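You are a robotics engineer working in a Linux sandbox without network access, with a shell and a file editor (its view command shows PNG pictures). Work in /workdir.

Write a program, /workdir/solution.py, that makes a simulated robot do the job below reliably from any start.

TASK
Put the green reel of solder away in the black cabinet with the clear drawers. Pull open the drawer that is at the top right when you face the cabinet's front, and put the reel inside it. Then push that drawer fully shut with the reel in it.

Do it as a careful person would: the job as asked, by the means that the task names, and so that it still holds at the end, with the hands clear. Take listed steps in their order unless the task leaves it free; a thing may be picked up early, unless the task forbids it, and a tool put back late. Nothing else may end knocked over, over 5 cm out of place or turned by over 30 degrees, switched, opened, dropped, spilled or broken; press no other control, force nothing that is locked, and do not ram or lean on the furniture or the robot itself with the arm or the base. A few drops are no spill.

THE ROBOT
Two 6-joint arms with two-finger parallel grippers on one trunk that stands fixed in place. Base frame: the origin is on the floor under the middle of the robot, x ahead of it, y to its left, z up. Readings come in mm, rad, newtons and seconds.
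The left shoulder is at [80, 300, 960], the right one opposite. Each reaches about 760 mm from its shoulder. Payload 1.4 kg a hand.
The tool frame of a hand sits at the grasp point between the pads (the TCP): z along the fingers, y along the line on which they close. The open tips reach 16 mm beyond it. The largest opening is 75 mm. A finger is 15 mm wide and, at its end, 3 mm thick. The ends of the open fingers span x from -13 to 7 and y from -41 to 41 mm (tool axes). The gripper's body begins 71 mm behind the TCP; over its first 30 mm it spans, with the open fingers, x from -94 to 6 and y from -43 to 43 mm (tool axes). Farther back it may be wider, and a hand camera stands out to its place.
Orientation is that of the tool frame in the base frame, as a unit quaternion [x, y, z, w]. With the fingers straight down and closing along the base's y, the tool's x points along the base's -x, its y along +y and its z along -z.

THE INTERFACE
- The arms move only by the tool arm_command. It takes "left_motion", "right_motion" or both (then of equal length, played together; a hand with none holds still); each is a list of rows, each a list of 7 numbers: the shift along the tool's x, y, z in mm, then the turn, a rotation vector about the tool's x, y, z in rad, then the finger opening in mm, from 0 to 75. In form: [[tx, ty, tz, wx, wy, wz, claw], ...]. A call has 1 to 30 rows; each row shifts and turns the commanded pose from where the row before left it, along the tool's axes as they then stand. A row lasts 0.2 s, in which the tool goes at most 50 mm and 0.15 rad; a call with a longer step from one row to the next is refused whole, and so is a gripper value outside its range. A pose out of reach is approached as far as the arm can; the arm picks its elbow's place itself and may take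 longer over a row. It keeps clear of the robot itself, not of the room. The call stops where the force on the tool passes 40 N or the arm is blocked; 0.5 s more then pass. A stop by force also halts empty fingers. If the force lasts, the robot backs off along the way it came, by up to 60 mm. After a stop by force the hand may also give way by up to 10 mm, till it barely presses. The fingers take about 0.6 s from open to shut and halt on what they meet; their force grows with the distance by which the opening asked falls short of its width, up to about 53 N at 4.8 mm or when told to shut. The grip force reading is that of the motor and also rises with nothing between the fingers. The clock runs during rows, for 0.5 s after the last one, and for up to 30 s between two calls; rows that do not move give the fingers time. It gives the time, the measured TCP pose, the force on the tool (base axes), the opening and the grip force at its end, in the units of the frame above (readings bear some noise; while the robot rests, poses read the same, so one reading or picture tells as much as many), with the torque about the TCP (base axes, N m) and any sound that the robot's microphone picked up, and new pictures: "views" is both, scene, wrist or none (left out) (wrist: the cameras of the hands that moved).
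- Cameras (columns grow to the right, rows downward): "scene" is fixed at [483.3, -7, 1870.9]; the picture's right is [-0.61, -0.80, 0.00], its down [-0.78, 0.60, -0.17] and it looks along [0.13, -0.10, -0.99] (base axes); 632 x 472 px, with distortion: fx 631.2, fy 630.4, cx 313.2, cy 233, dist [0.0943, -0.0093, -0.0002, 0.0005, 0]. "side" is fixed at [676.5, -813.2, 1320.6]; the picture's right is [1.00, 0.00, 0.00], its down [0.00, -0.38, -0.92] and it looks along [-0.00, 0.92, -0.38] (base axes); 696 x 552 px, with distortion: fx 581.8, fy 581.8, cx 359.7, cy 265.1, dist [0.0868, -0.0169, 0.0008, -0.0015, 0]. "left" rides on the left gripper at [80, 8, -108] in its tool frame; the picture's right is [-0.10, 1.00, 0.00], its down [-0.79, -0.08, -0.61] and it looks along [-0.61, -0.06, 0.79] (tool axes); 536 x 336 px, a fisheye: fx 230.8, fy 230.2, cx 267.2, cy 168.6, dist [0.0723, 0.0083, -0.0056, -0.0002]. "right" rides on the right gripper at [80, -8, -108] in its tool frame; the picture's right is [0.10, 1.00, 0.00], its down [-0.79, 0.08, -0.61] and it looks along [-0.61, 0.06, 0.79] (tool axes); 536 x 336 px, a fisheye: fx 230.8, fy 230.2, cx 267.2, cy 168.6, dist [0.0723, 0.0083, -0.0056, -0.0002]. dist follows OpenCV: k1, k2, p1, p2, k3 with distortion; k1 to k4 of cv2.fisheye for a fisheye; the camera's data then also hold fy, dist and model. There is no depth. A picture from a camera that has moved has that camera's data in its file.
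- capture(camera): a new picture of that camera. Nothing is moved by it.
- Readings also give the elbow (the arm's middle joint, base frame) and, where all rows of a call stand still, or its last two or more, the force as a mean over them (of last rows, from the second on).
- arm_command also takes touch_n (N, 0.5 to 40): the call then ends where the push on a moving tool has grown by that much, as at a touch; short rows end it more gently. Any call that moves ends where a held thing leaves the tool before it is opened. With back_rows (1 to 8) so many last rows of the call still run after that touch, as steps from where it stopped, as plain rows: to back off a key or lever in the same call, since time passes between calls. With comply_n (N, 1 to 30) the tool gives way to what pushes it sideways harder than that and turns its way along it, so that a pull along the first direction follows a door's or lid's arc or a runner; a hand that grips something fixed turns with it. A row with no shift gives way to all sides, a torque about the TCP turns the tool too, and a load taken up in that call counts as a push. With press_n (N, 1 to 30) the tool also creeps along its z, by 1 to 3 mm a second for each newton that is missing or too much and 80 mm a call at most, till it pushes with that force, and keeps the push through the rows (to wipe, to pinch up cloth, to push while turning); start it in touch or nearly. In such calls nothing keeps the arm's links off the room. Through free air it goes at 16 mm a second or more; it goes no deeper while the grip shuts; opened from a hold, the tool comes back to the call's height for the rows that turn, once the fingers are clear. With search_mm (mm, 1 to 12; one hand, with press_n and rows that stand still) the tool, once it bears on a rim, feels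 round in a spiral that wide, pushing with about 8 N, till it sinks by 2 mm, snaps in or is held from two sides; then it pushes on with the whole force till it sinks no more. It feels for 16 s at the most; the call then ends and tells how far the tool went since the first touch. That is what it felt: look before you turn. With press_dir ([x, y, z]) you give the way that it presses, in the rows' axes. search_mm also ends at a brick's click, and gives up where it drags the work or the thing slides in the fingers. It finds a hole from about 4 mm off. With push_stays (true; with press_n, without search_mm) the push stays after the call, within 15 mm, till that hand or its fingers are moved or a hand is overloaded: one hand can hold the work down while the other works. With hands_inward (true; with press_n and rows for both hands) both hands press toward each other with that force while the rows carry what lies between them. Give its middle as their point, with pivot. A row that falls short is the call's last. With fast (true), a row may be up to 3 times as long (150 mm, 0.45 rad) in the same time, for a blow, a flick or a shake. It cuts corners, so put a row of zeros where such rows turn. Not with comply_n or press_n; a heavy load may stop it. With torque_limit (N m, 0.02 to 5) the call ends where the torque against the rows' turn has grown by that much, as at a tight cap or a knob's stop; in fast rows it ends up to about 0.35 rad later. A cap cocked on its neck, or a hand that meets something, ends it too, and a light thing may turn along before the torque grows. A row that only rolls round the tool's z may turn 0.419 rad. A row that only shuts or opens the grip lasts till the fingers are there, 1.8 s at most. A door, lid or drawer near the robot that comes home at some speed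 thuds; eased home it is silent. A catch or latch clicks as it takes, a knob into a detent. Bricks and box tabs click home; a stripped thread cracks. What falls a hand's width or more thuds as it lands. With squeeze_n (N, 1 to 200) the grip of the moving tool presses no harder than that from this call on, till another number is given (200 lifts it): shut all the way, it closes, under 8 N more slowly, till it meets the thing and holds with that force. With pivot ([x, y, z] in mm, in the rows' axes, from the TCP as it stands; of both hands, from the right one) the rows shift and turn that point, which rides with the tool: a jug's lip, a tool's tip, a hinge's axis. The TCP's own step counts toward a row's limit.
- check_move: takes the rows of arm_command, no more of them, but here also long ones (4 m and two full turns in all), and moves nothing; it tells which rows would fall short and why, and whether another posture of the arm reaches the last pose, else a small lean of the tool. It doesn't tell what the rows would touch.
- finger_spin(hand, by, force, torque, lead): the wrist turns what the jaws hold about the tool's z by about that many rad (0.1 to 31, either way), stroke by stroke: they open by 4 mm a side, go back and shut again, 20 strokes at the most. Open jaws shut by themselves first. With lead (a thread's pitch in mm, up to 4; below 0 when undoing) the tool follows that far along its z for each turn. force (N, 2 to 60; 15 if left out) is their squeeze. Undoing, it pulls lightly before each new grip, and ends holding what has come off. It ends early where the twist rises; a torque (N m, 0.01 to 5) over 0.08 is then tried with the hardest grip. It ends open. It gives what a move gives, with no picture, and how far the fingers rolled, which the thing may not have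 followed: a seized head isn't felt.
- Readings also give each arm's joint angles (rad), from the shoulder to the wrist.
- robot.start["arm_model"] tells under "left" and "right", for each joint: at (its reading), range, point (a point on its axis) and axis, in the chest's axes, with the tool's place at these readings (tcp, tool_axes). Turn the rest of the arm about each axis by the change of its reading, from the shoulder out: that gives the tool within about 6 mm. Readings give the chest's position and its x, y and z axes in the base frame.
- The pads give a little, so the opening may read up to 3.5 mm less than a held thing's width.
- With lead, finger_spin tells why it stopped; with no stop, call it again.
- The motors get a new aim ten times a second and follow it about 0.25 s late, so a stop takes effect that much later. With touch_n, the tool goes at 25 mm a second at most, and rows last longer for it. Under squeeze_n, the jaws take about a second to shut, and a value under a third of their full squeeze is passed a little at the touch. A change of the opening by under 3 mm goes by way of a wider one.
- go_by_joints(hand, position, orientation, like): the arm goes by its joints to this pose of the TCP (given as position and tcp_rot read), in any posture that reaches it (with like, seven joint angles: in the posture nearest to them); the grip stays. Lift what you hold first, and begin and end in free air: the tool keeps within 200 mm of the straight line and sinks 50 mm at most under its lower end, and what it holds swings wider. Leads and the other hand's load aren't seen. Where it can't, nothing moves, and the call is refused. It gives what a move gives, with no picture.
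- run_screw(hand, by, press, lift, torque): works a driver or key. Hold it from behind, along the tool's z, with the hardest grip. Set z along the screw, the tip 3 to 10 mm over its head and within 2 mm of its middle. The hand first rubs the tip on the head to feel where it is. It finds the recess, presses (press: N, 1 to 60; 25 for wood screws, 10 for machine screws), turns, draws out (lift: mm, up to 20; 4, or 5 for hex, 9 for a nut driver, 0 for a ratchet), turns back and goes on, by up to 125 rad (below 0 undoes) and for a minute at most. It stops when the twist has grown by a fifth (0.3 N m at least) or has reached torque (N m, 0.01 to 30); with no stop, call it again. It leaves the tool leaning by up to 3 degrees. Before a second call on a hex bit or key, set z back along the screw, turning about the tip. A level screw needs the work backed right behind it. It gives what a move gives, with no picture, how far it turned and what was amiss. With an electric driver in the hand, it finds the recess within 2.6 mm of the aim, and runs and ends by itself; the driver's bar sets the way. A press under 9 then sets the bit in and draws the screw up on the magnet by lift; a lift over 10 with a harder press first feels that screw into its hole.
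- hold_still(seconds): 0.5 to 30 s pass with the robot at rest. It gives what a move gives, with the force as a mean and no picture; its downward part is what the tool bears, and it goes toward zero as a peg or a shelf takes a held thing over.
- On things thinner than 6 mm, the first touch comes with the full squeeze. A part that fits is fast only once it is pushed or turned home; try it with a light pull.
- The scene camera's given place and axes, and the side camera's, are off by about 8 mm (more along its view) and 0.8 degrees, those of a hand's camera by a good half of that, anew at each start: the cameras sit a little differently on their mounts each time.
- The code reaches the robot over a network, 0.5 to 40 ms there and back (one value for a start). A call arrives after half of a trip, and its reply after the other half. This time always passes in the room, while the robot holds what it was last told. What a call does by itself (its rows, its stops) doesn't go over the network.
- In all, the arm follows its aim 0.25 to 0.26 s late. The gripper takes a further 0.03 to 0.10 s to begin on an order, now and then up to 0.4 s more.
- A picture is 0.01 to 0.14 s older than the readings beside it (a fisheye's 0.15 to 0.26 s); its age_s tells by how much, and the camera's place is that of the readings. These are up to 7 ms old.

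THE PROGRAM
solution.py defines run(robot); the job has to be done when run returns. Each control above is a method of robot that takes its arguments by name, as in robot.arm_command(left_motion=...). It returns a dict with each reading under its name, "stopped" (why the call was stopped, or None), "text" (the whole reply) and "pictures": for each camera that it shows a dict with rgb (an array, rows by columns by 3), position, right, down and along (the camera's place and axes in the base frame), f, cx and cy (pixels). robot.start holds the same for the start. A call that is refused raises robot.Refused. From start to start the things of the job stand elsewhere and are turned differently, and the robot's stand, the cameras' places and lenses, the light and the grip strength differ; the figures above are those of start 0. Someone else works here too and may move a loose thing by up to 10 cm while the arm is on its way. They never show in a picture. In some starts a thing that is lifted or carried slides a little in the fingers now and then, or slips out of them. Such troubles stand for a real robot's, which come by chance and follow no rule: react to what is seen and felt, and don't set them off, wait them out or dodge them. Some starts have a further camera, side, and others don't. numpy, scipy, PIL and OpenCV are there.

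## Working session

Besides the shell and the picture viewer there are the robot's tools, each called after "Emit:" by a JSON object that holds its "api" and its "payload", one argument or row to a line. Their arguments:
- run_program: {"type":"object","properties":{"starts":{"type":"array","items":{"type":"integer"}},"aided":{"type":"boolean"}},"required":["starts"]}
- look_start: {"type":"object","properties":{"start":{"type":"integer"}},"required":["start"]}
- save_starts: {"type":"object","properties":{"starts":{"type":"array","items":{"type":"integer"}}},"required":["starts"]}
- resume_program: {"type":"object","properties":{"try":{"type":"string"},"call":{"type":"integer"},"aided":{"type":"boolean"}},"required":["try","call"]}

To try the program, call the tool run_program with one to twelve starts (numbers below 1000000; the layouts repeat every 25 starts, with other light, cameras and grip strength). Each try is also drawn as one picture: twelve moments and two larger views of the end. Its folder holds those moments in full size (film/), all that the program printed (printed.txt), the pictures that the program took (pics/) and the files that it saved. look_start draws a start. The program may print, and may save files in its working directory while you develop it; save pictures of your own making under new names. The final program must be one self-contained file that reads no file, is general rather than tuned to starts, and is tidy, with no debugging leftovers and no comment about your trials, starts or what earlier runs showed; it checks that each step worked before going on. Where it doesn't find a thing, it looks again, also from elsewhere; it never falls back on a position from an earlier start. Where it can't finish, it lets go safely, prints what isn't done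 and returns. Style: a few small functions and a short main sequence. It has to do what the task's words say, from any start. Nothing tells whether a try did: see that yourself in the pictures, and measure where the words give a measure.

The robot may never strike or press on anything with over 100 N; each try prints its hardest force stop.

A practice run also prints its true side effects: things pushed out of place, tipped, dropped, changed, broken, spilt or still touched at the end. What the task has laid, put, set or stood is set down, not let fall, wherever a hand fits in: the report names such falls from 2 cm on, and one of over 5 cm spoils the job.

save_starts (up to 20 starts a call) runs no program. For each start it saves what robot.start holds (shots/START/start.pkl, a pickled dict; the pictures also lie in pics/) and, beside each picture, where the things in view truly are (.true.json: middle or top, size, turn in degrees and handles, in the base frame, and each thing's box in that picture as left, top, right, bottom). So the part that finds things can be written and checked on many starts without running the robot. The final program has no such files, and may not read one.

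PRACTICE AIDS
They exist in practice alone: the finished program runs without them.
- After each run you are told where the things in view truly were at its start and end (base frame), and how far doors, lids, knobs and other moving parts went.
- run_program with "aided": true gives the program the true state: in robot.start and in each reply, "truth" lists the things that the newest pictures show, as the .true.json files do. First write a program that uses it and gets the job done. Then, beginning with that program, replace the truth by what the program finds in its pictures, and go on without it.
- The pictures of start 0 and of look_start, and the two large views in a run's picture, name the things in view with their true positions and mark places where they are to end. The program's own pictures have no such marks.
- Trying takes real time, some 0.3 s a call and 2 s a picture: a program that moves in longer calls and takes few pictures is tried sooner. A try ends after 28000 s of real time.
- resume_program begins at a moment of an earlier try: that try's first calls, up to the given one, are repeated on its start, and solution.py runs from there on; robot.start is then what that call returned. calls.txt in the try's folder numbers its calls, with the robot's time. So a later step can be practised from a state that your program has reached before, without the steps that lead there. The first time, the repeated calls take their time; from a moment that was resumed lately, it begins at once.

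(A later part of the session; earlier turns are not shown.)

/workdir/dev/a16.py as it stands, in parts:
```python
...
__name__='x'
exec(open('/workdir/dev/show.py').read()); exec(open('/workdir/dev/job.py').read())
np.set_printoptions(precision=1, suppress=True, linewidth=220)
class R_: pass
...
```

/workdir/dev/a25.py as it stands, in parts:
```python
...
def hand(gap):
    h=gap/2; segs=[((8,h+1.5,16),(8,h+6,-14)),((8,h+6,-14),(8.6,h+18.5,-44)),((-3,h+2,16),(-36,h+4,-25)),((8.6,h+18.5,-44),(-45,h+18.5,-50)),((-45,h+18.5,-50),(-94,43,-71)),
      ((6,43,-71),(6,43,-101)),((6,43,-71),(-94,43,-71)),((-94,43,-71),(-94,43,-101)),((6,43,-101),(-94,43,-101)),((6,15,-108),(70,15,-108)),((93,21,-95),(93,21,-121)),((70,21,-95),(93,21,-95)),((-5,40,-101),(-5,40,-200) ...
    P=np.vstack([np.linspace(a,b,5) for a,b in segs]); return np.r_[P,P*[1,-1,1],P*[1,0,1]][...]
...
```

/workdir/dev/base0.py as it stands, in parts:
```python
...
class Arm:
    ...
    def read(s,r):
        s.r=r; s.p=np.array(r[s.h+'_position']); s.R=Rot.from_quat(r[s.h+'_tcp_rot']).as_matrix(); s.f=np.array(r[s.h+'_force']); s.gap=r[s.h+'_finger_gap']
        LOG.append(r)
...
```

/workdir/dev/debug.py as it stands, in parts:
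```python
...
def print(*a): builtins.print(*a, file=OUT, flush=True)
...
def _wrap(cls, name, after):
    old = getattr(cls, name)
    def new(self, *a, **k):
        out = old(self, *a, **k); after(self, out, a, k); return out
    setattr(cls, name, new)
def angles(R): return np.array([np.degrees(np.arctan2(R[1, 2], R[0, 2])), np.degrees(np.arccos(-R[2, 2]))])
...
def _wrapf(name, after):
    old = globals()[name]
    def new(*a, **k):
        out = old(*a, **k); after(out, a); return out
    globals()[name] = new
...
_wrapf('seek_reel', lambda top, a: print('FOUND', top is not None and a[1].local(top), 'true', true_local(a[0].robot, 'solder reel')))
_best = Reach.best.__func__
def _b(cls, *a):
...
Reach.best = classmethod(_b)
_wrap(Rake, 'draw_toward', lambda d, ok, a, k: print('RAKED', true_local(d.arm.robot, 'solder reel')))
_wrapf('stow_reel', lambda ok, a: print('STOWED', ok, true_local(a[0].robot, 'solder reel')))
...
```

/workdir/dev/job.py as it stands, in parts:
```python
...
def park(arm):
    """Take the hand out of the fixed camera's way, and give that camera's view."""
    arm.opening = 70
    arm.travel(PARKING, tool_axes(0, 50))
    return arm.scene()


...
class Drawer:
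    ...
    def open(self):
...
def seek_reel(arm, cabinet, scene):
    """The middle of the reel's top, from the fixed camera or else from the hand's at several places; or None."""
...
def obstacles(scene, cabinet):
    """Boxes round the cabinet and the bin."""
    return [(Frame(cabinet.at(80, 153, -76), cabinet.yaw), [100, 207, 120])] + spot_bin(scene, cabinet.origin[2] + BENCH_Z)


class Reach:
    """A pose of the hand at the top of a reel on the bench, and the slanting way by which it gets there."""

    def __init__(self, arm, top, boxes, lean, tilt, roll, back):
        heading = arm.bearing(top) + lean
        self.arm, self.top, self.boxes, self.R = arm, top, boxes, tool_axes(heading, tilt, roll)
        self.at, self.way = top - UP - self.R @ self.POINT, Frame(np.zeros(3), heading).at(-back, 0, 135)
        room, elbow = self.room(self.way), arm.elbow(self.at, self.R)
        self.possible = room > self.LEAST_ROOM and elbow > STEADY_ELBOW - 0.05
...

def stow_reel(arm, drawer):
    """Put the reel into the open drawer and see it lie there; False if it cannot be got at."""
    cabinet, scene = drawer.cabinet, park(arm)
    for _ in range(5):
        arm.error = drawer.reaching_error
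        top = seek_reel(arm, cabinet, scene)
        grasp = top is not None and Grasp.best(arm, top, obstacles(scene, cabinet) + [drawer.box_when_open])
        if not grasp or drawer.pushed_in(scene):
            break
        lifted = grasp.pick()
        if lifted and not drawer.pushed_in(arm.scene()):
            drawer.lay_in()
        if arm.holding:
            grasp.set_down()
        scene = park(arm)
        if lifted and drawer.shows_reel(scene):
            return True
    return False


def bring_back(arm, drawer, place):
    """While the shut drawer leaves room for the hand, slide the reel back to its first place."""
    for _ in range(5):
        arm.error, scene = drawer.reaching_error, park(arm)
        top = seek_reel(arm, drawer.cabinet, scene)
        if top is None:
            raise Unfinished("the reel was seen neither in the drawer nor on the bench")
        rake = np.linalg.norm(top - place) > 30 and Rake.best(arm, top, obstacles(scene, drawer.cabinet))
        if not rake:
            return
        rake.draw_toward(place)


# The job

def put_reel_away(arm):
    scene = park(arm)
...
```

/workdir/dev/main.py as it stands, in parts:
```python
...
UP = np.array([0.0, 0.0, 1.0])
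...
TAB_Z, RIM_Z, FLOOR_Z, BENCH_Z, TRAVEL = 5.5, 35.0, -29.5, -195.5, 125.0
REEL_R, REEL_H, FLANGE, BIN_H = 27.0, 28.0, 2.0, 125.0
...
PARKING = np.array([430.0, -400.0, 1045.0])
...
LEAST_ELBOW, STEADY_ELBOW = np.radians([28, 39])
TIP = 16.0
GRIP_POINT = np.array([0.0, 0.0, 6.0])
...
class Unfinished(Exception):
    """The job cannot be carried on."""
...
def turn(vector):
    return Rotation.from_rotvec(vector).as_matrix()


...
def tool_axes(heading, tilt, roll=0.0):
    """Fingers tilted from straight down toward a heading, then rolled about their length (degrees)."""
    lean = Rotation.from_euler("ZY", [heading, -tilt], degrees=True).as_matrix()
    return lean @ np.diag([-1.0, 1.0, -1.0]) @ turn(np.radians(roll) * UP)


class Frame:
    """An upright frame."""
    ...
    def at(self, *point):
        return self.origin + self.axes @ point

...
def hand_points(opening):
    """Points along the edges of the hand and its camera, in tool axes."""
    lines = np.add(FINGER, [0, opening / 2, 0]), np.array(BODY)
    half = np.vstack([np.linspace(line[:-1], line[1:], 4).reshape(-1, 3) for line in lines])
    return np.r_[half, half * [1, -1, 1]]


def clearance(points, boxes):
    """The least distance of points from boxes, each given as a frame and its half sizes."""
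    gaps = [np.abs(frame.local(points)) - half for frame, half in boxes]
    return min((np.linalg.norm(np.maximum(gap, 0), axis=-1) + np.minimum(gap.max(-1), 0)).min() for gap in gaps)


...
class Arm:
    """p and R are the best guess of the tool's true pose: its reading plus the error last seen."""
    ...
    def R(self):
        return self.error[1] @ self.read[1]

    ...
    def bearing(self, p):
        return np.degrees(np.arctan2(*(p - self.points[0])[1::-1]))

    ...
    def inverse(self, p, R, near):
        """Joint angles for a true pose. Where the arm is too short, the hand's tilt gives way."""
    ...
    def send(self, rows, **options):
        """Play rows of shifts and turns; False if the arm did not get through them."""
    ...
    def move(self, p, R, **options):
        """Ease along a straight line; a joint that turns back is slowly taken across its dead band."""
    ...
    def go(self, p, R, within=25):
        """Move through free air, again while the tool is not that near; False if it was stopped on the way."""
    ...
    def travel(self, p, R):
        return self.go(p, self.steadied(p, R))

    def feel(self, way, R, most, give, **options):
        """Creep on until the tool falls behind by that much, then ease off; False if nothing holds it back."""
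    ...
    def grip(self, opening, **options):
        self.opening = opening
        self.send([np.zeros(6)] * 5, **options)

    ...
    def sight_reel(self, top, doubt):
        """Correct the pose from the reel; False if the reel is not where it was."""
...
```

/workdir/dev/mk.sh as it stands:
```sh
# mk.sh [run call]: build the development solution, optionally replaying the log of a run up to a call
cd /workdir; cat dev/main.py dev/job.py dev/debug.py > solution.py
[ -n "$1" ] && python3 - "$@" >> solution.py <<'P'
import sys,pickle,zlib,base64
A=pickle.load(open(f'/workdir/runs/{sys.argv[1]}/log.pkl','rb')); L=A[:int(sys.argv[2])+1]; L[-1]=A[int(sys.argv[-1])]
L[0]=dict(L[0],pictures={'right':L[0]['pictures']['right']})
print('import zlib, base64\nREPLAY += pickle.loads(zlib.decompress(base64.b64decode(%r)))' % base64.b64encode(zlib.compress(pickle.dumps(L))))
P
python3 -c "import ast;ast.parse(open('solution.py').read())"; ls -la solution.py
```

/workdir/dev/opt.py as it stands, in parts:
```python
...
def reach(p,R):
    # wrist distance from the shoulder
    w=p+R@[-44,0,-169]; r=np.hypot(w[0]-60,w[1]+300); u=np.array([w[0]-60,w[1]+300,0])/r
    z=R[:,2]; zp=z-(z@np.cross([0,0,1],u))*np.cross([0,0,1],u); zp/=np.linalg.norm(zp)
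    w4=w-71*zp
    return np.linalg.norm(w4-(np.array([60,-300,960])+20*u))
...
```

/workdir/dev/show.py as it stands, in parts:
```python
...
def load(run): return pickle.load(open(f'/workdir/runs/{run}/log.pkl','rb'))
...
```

```bash
cd /workdir && python3 - <<'P'
s=open('dev/job.py').read()
old=s[s.index("class Reach:"):s.index("def stow_reel(")]
s=s.replace(old,'''def slant(heading, back, up):
    return Frame(np.zeros(3), heading).at(-back, 0, up)


def best(reaches):
    """The reach with the most room and the steadiest arm, or None."""
    return max((reach for reach in reaches if reach.possible), key=lambda reach: reach.merit, default=None)


class Reach:
    """A pose of the hand at the top of a reel on the bench, and the slanting ways in and out."""

    def __init__(self, arm, top, boxes, lean, tilt, roll, opening, way):
        self.arm, self.top, self.boxes, self.opening, self.way = arm, top, boxes, opening, way
        self.R = tool_axes(arm.bearing(top) + lean, tilt, roll)
        self.at = top - UP + self.offset()
        self.way_out = self.find_way_out()
        room = min(self.room(way), self.room(self.way_out))
        elbow = arm.elbow(self.at, self.R) if room > self.LEAST_ROOM else 0
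        self.possible = elbow > STEADY_ELBOW - 0.05
        self.merit = (min(room, 30) + 2 * min(room, 8) + 40 * min(elbow, 0.9)
                      - 0.12 * abs(lean) - 0.3 * tilt - np.hypot(*way[:2]) / 40)

    def room(self, way):
        path = self.at + np.r_[np.linspace(0 * way, way, 10), np.linspace(way, way + 140 * UP, 6)]
        return clearance(path[:, None] + hand_points(self.opening) @ self.R.T, self.boxes)

    def approach(self):
        return self.arm.travel(self.at + self.way + 140 * UP, self.R) and self.arm.travel(self.at + self.way, self.R)

    def close_in(self):
        """Look at the reel at every stage of the way; False if it is no longer there."""
        arm = self.arm
        arm.opening = self.opening
        return self.approach() and arm.sight_reel(self.top, 16) and all(
            arm.go(self.at + part * self.way, self.R, within) and arm.sight_reel(self.top, 6)
            for part, within in self.STAGES)

    def leave(self, way):
        for spot in (self.at + way, self.at + way + 140 * UP):
            if not self.arm.travel(spot, self.R):
                self.arm.travel(spot, self.R)


class Grasp(Reach):
    """A hold on the reel's top flange."""
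    LEAST_ROOM, STAGES = 3, ((0.5, 12), (0.18, 9), (0, 7))

    @classmethod
    def plan(cls, arm, top, boxes):
        return best(cls(arm, top, boxes, lean, tilt, 0, 70, slant(arm.bearing(top) + lean, back, 135))
                    for lean in range(-40, 51, 5) for tilt, back in ((42, 70), (42, 140), (47, 110), (52, 140)))

    def offset(self):
        return -self.R @ GRIP_POINT

    def find_way_out(self):
        return max((self.way * [k, k, 1] for k in (0, 0.25, 0.5, 1)), key=lambda way: min(self.room(way), 20))

    def pick(self):
        """Grip the reel and lift it as straight as there is room for; True if it is in the hand."""
        arm = self.arm
        if self.close_in():
            if np.linalg.norm(self.at - arm.p) > 7:
                arm.move(self.at, self.R)
            arm.grip(0, squeeze_n=25)
        if arm.holding:
            self.leave(self.way_out)
        else:
            arm.grip(self.opening)
            self.leave(self.way)
        return arm.holding

    def set_down(self):
        self.approach()
        self.arm.go(self.at + 0.15 * self.way, self.R)
        self.arm.feel(-UP, self.R, 50, give=10)
        self.arm.grip(self.opening)
        self.leave(self.way)


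class Rake(Reach):
    """The left fingertip on the reel's top: it gets in where there is no room or reach for a grasp."""
    LEAST_ROOM, STAGES = -10, ((0.55, 12), (0.3, 9))
    POSES = (52, 0, 0), (57, 0, 0), (57, 30, 0), (61, 45, 0), (65, 60, 0), (65, -60, 0), (57, 0, 70), (58, -20, 70)

    @classmethod
    def plan(cls, arm, top, boxes, place):
        heading = np.degrees(np.arctan2(*(top - place)[1::-1]))
        return best(cls(arm, top, boxes, lean, *pose, slant(heading + swing, 140, 90))
                    for swing in (0, 20, 40) for lean in range(-10, 56, 5) for pose in cls.POSES)

    def offset(self):
        return self.way * [0.06, 0.06, 0] - self.R @ [5, self.opening / 2, TIP]

    def find_way_out(self):
        return self.way * [0.5, 0.5, 0]

    def draw_toward(self, place):
        """Press lightly on the reel and slide it out along the way the hand came."""
        arm, out = self.arm, self.way_out / np.linalg.norm(self.way_out)
        press = {"press_n": 5, "press_dir": list(-UP @ self.R)}
        if not (self.close_in() and arm.go(self.at + 6 * UP, self.R, within=7)):
            return self.leave(self.way)
        slide = out * np.clip((place - self.top) @ out, 30, 70)
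        arm.send([np.zeros(6)] * 12, **press)
        arm.move(arm.p + slide, arm.R, **press)
        arm.move(arm.p + 75 * UP, arm.R)
        self.leave(slide + 135 * UP)


''')
s=s.replace("Grasp.best(","Grasp.plan(")
old=s[s.index("def bring_back("):s.index("# The job")]
s=s.replace(old,'''def bring_back(arm, drawer, place):
    """While the shut drawer leaves room for the hand, slide the reel back to about its first place."""
    for _ in range(5):
        arm.error, scene = drawer.reaching_error, park(arm)
        top, boxes = seek_reel(arm, drawer.cabinet, scene), obstacles(scene, drawer.cabinet)
        if top is None:
            raise Unfinished("the reel was seen neither in the drawer nor on the bench")
        if np.linalg.norm(top - place) < 40 and Grasp.plan(arm, top, boxes + [drawer.box_when_open]):
            return
        rake = Rake.plan(arm, top, boxes, place)
        if not rake:
            return
        rake.draw_toward(place)


''')
open('dev/job.py','w').write(s)
s=open('dev/debug.py').read()
old=s[s.index("_best = Reach.best"):s.index("_wrap(Rake, 'draw_toward'")]
s=s.replace(old,'''_wrapf('best', lambda g, a: print('PLAN', g and (type(g).__name__, angles(g.R), round(np.degrees(np.arctan2(g.R[2, 1], -g.R[2, 0]))), g.opening, g.way, round(g.room(g.way)), round(g.room(g.way_out)), round(np.degrees(g.arm.elbow(g.at, g.R))))))
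''')
open('dev/debug.py','w').write(s)
P
cat > dev/a26.py <<'P'
import sys,time
args=sys.argv[1:]; sys.argv=['x','g']
exec(open('/workdir/dev/a16.py').read())
rob=R_(); rob.start=pickle.load(open('/workdir/shots/0/start.pkl','rb')); arm=Arm(rob)
arm.error=np.array([-15.,0,10]),turn(np.radians([0,-2,0])); arm.joints=arm.inverse(PARKING,tool_axes(0,50),arm.joints)
spot_bin=lambda s,z:[(Frame(cab.at(-247.5,23,BENCH_Z),cab.yaw),[120,78,125])]
for a in args:
    cab={'A':Frame(np.array([787,-73,935.5]),0),'B':Frame(np.array([787,-173,935.5]),0),'C':Frame(np.array([717,-113,935.5]),-45)}[a]; print(a); place=cab.at(-108,-112,BENCH_Z+REEL_H)
    for X in (-47,-70,-95):
        row=''
        for Y in (-15,-35,-55,-80,-120,-165):
            top=cab.at(X,Y,BENCH_Z+REEL_H); b=obstacles(None,cab); t0=time.process_time()
            g=Grasp.plan(arm,top,b+[(Frame(cab.at(-72, 0, 0), cab.yaw), [78, 53, 40])]) or Rake.plan(arm,top,b,place)
            if not g: row+=' '*14+'----'+' '*14; continue
            up=g.at+g.way+140*UP
            row+=f' {type(g).__name__[0]}{min(g.room(g.way),g.room(g.way_out)):3.0f} l{(np.degrees(np.arctan2(g.R[1,2],g.R[0,2]))-arm.bearing(top)):3.0f} t{np.degrees(np.arccos(-g.R[2,2])):.0f}/{np.degrees(np.arctan2(g.R[2,1],-g.R[2,0])):3.0f} o{g.opening:2} w{np.degrees(np.arctan2(-g.way[1],-g.way[0]))-cab.yaw:3.0f} {np.degrees(arm.elbow(g.at,g.R)):2.0f}'
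        print(f'{X:4}',row,round(time.process_time()-t0),flush=True)
P
python3 dev/a26.py A & python3 dev/a26.py B C > /tmp/b.txt; wait; cat /tmp/b.txt
```

```text
A
 -47               ----                            ----               R  8 l -5 t57/  0 o70 w 43 38 R 30 l  0 t57/  0 o70 w 48 40 R 49 l-10 t57/ -0 o70 w 13 51 R 37 l  0 t57/  0 o 0 w-21 52 8
 -70  R -9 l  5 t58/-20 o70 w 89 38 R  1 l  0 t57/  0 o70 w104 44 R  8 l  5 t57/  0 o70 w 76 47 R 30 l  5 t57/  0 o70 w 80 51 G 19 l  0 t52/  0 o70 w  9 43 G 60 l  0 t52/ -0 o70 w  5 47 2
 -95  R -5 l 30 t65/ 60 o 0 w 82 39 R  8 l 30 t65/ 60 o 0 w 80 44 R 22 l 25 t61/ 45 o 0 w 97 51 R 29 l 15 t57/  0 o70 w108 55 G 21 l 20 t52/ -0 o70 w 30 54 G 59 l  0 t47/  0 o70 w  6 53 2
B
 -47  R -9 l 10 t58/-20 o70 w 58 38 R  5 l 10 t58/-20 o70 w 72 39 R 16 l  5 t58/-20 o70 w 83 43 R 27 l  0 t57/  0 o70 w 68 49 R 32 l  0 t57/  0 o70 w -7 53 R 42 l  0 t57/ -0 o70 w-21 53 7
 -70  R -1 l 20 t58/-20 o70 w109 42 R  1 l 10 t57/  0 o70 w104 51 R 11 l 15 t57/  0 o70 w 96 48 R 31 l 15 t57/  0 o70 w 80 51 G 20 l 10 t52/  0 o70 w 11 47 G 49 l  0 t52/ -0 o70 w -3 49 2
 -95  R-10 l 35 t61/ 45 o 0 w 82 43 R  7 l 35 t61/ 45 o 0 w120 41 R 23 l 35 t61/ 45 o 0 w 97 46 R 30 l 25 t57/ 30 o 0 w 68 61 G 18 l 15 t47/ -0 o70 w 16 51 G 50 l -0 t47/ -0 o70 w -3 54 2
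C
 -47  R 17 l -5 t65/ 60 o 0 w 58 85 R 28 l-10 t57/ -0 o70 w 72 81 R 32 l  0 t57/  0 o70 w 43 86 G 20 l 20 t52/ -0 o70 w 81 79 G 30 l 20 t42/  0 o70 w 79 79 G 62 l  0 t42/  0 o70 w 57 96 1
 -70  R 21 l -0 t65/ 60 o 0 w109 86 R 30 l -0 t61/ 45 o 0 w 64 90 R 41 l  0 t57/ 30 o 0 w 56 91 G 20 l 20 t52/  0 o70 w 83 83 G 31 l 20 t42/  0 o70 w 81 84 G 63 l -0 t42/  0 o70 w 59 101 1
 -95  R 20 l 10 t65/ 60 o 0 w122 84 R 30 l 15 t65/ 60 o 0 w120 88 R 32 l  0 t57/ 30 o 0 w117 94 G 19 l 35 t52/  0 o70 w100 79 G 33 l 20 t42/  0 o70 w 84 88 G 63 l  0 t42/  0 o70 w 61 105 1
```

```bash
cd /workdir && python3 - <<'P'
s=open('dev/job.py').read()
s=s.replace("        arm.error, scene = drawer.reaching_error, park(arm)\n","        arm.error = drawer.reaching_error\n        scene = park(arm)\n")
open('dev/job.py','w').write(s)
P
sh dev/mk.sh 024_start13 25 37
```

```text
-rw-r--r-- 1 agent agent 2306657 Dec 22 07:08 solution.py
```

Emit:
{"api": "resume_program", "payload": {
  "try": "024_start13",
  "call": 37,
  "aided": true
}}

```text
start 13: the program ran to its end; ended at 1199 s after 326 calls; force stops 2, the hardest at 40 N; side effects: none; picture: runs/028_start13/film.png
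truly, at the start (base frame, mm): top right small parts cabinet drawer middle [860.0, -73.0, 925.0], slid to 0.0 (shut 0.0, open 125.0); solder reel middle [669.0, -181.0, 754.0], turned 168.0 degrees; top right small parts cabinet drawer inside top [862.0, -73.0, 906.0], turned -90.0 degrees; tester's TEST key middle [474.0, 357.0, 764.0], slid to -0.0 (shut 0.0, open 2.0); cell tester's contact clip middle [465.0, 383.0, 770.0], turned to -0.0 degrees (shut 0.0, open 100.0); cell tester middle [495.0, 380.0, 754.0], turned -96.0 degrees; pencil middle [270.0, 250.0, 744.0], turned -90.0 degrees; steel parts dish middle [520.0, 200.0, 761.0], turned -90.0 degrees; rechargeable cell middle [488.0, 475.0, 742.0], turned -66.0 degrees; rechargeable cell middle [529.0, 448.0, 742.0], turned -116.0 degrees; insulating tape middle [445.0, 90.0, 749.0], turned -90.0 degrees; small circuit board middle [450.0, 520.0, 744.0], turned -83.0 degrees; cross screwdriver middle [660.0, 330.0, 755.0], turned -6.0 degrees; cell charger's contact clip middle [600.0, 475.0, 770.0], turned to -0.0 degrees (shut 0.0, open 100.0); small circuit board middle [542.0, 518.0, 744.0], turned -89.0 degrees; pliers middle [658.0, 178.0, 748.0], turned -81.0 degrees
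truly, at the end (base frame, mm): top right small parts cabinet drawer middle [860.0, -73.0, 925.0], slid to -0.0 (shut 0.0, open 125.0); solder reel middle [742.0, -125.0, 754.0], turned 173.0 degrees; tester's TEST key middle [474.0, 357.0, 764.0], slid to -0.0 (shut 0.0, open 2.0); cell tester's contact clip middle [465.0, 383.0, 770.0], turned to -0.0 degrees (shut 0.0, open 100.0); cell tester middle [495.0, 380.0, 754.0], turned -96.0 degrees; pencil middle [270.0, 250.0, 744.0], turned -90.0 degrees; steel parts dish middle [520.0, 200.0, 761.0], turned -90.0 degrees; rechargeable cell middle [488.0, 475.0, 742.0], turned -66.0 degrees; rechargeable cell middle [529.0, 448.0, 742.0], turned -116.0 degrees; insulating tape middle [445.0, 90.0, 749.0], turned -90.0 degrees; small circuit board middle [450.0, 520.0, 744.0], turned -83.0 degrees; cross screwdriver middle [660.0, 330.0, 755.0], turned -6.0 degrees; cell charger's contact clip middle [600.0, 475.0, 770.0], turned to -0.0 degrees (shut 0.0, open 100.0); small circuit board middle [542.0, 518.0, 744.0], turned -89.0 degrees; pliers middle [658.0, 178.0, 748.0], turned -81.0 degrees; cell charger middle [641.0, 475.0, 757.0], turned -90.0 degrees
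truly, parts that move: top right small parts cabinet drawer slides from 0 (shut) to 125 (open) mm: 0 at the start, 0 to 124.8 on the way, -0 at the end; tester's TEST key slides from 0 (shut) to 2 (open) mm: -0 at the start, -0 to -0 on the way, -0 at the end; cell tester's contact clip turns from 0 (shut) to 100 (open) degrees: -0 at the start, -0 to -0 on the way, -0 at the end; cell charger's contact clip turns from 0 (shut) to 100 (open) degrees: -0 at the start, -0 to -0 on the way, -0 at the end; middle right small parts cabinet drawer slides from 0 (shut) to 125 (open) mm: 0 at the start, 0 to 0 on the way, 0 at the end; top third small parts cabinet drawer slides from 0 (shut) to 125 (open) mm: 0 at the start, 0 to 0 on the way, 0 at the end; middle third small parts cabinet drawer slides from 0 (shut) to 125 (open) mm: 0 at the start, 0 to 0 on the way, 0 at the end; bottom right small parts cabinet drawer slides from 0 (shut) to 125 (open) mm: 0 at the start, 0 to 0 on the way, 0 at the end
```

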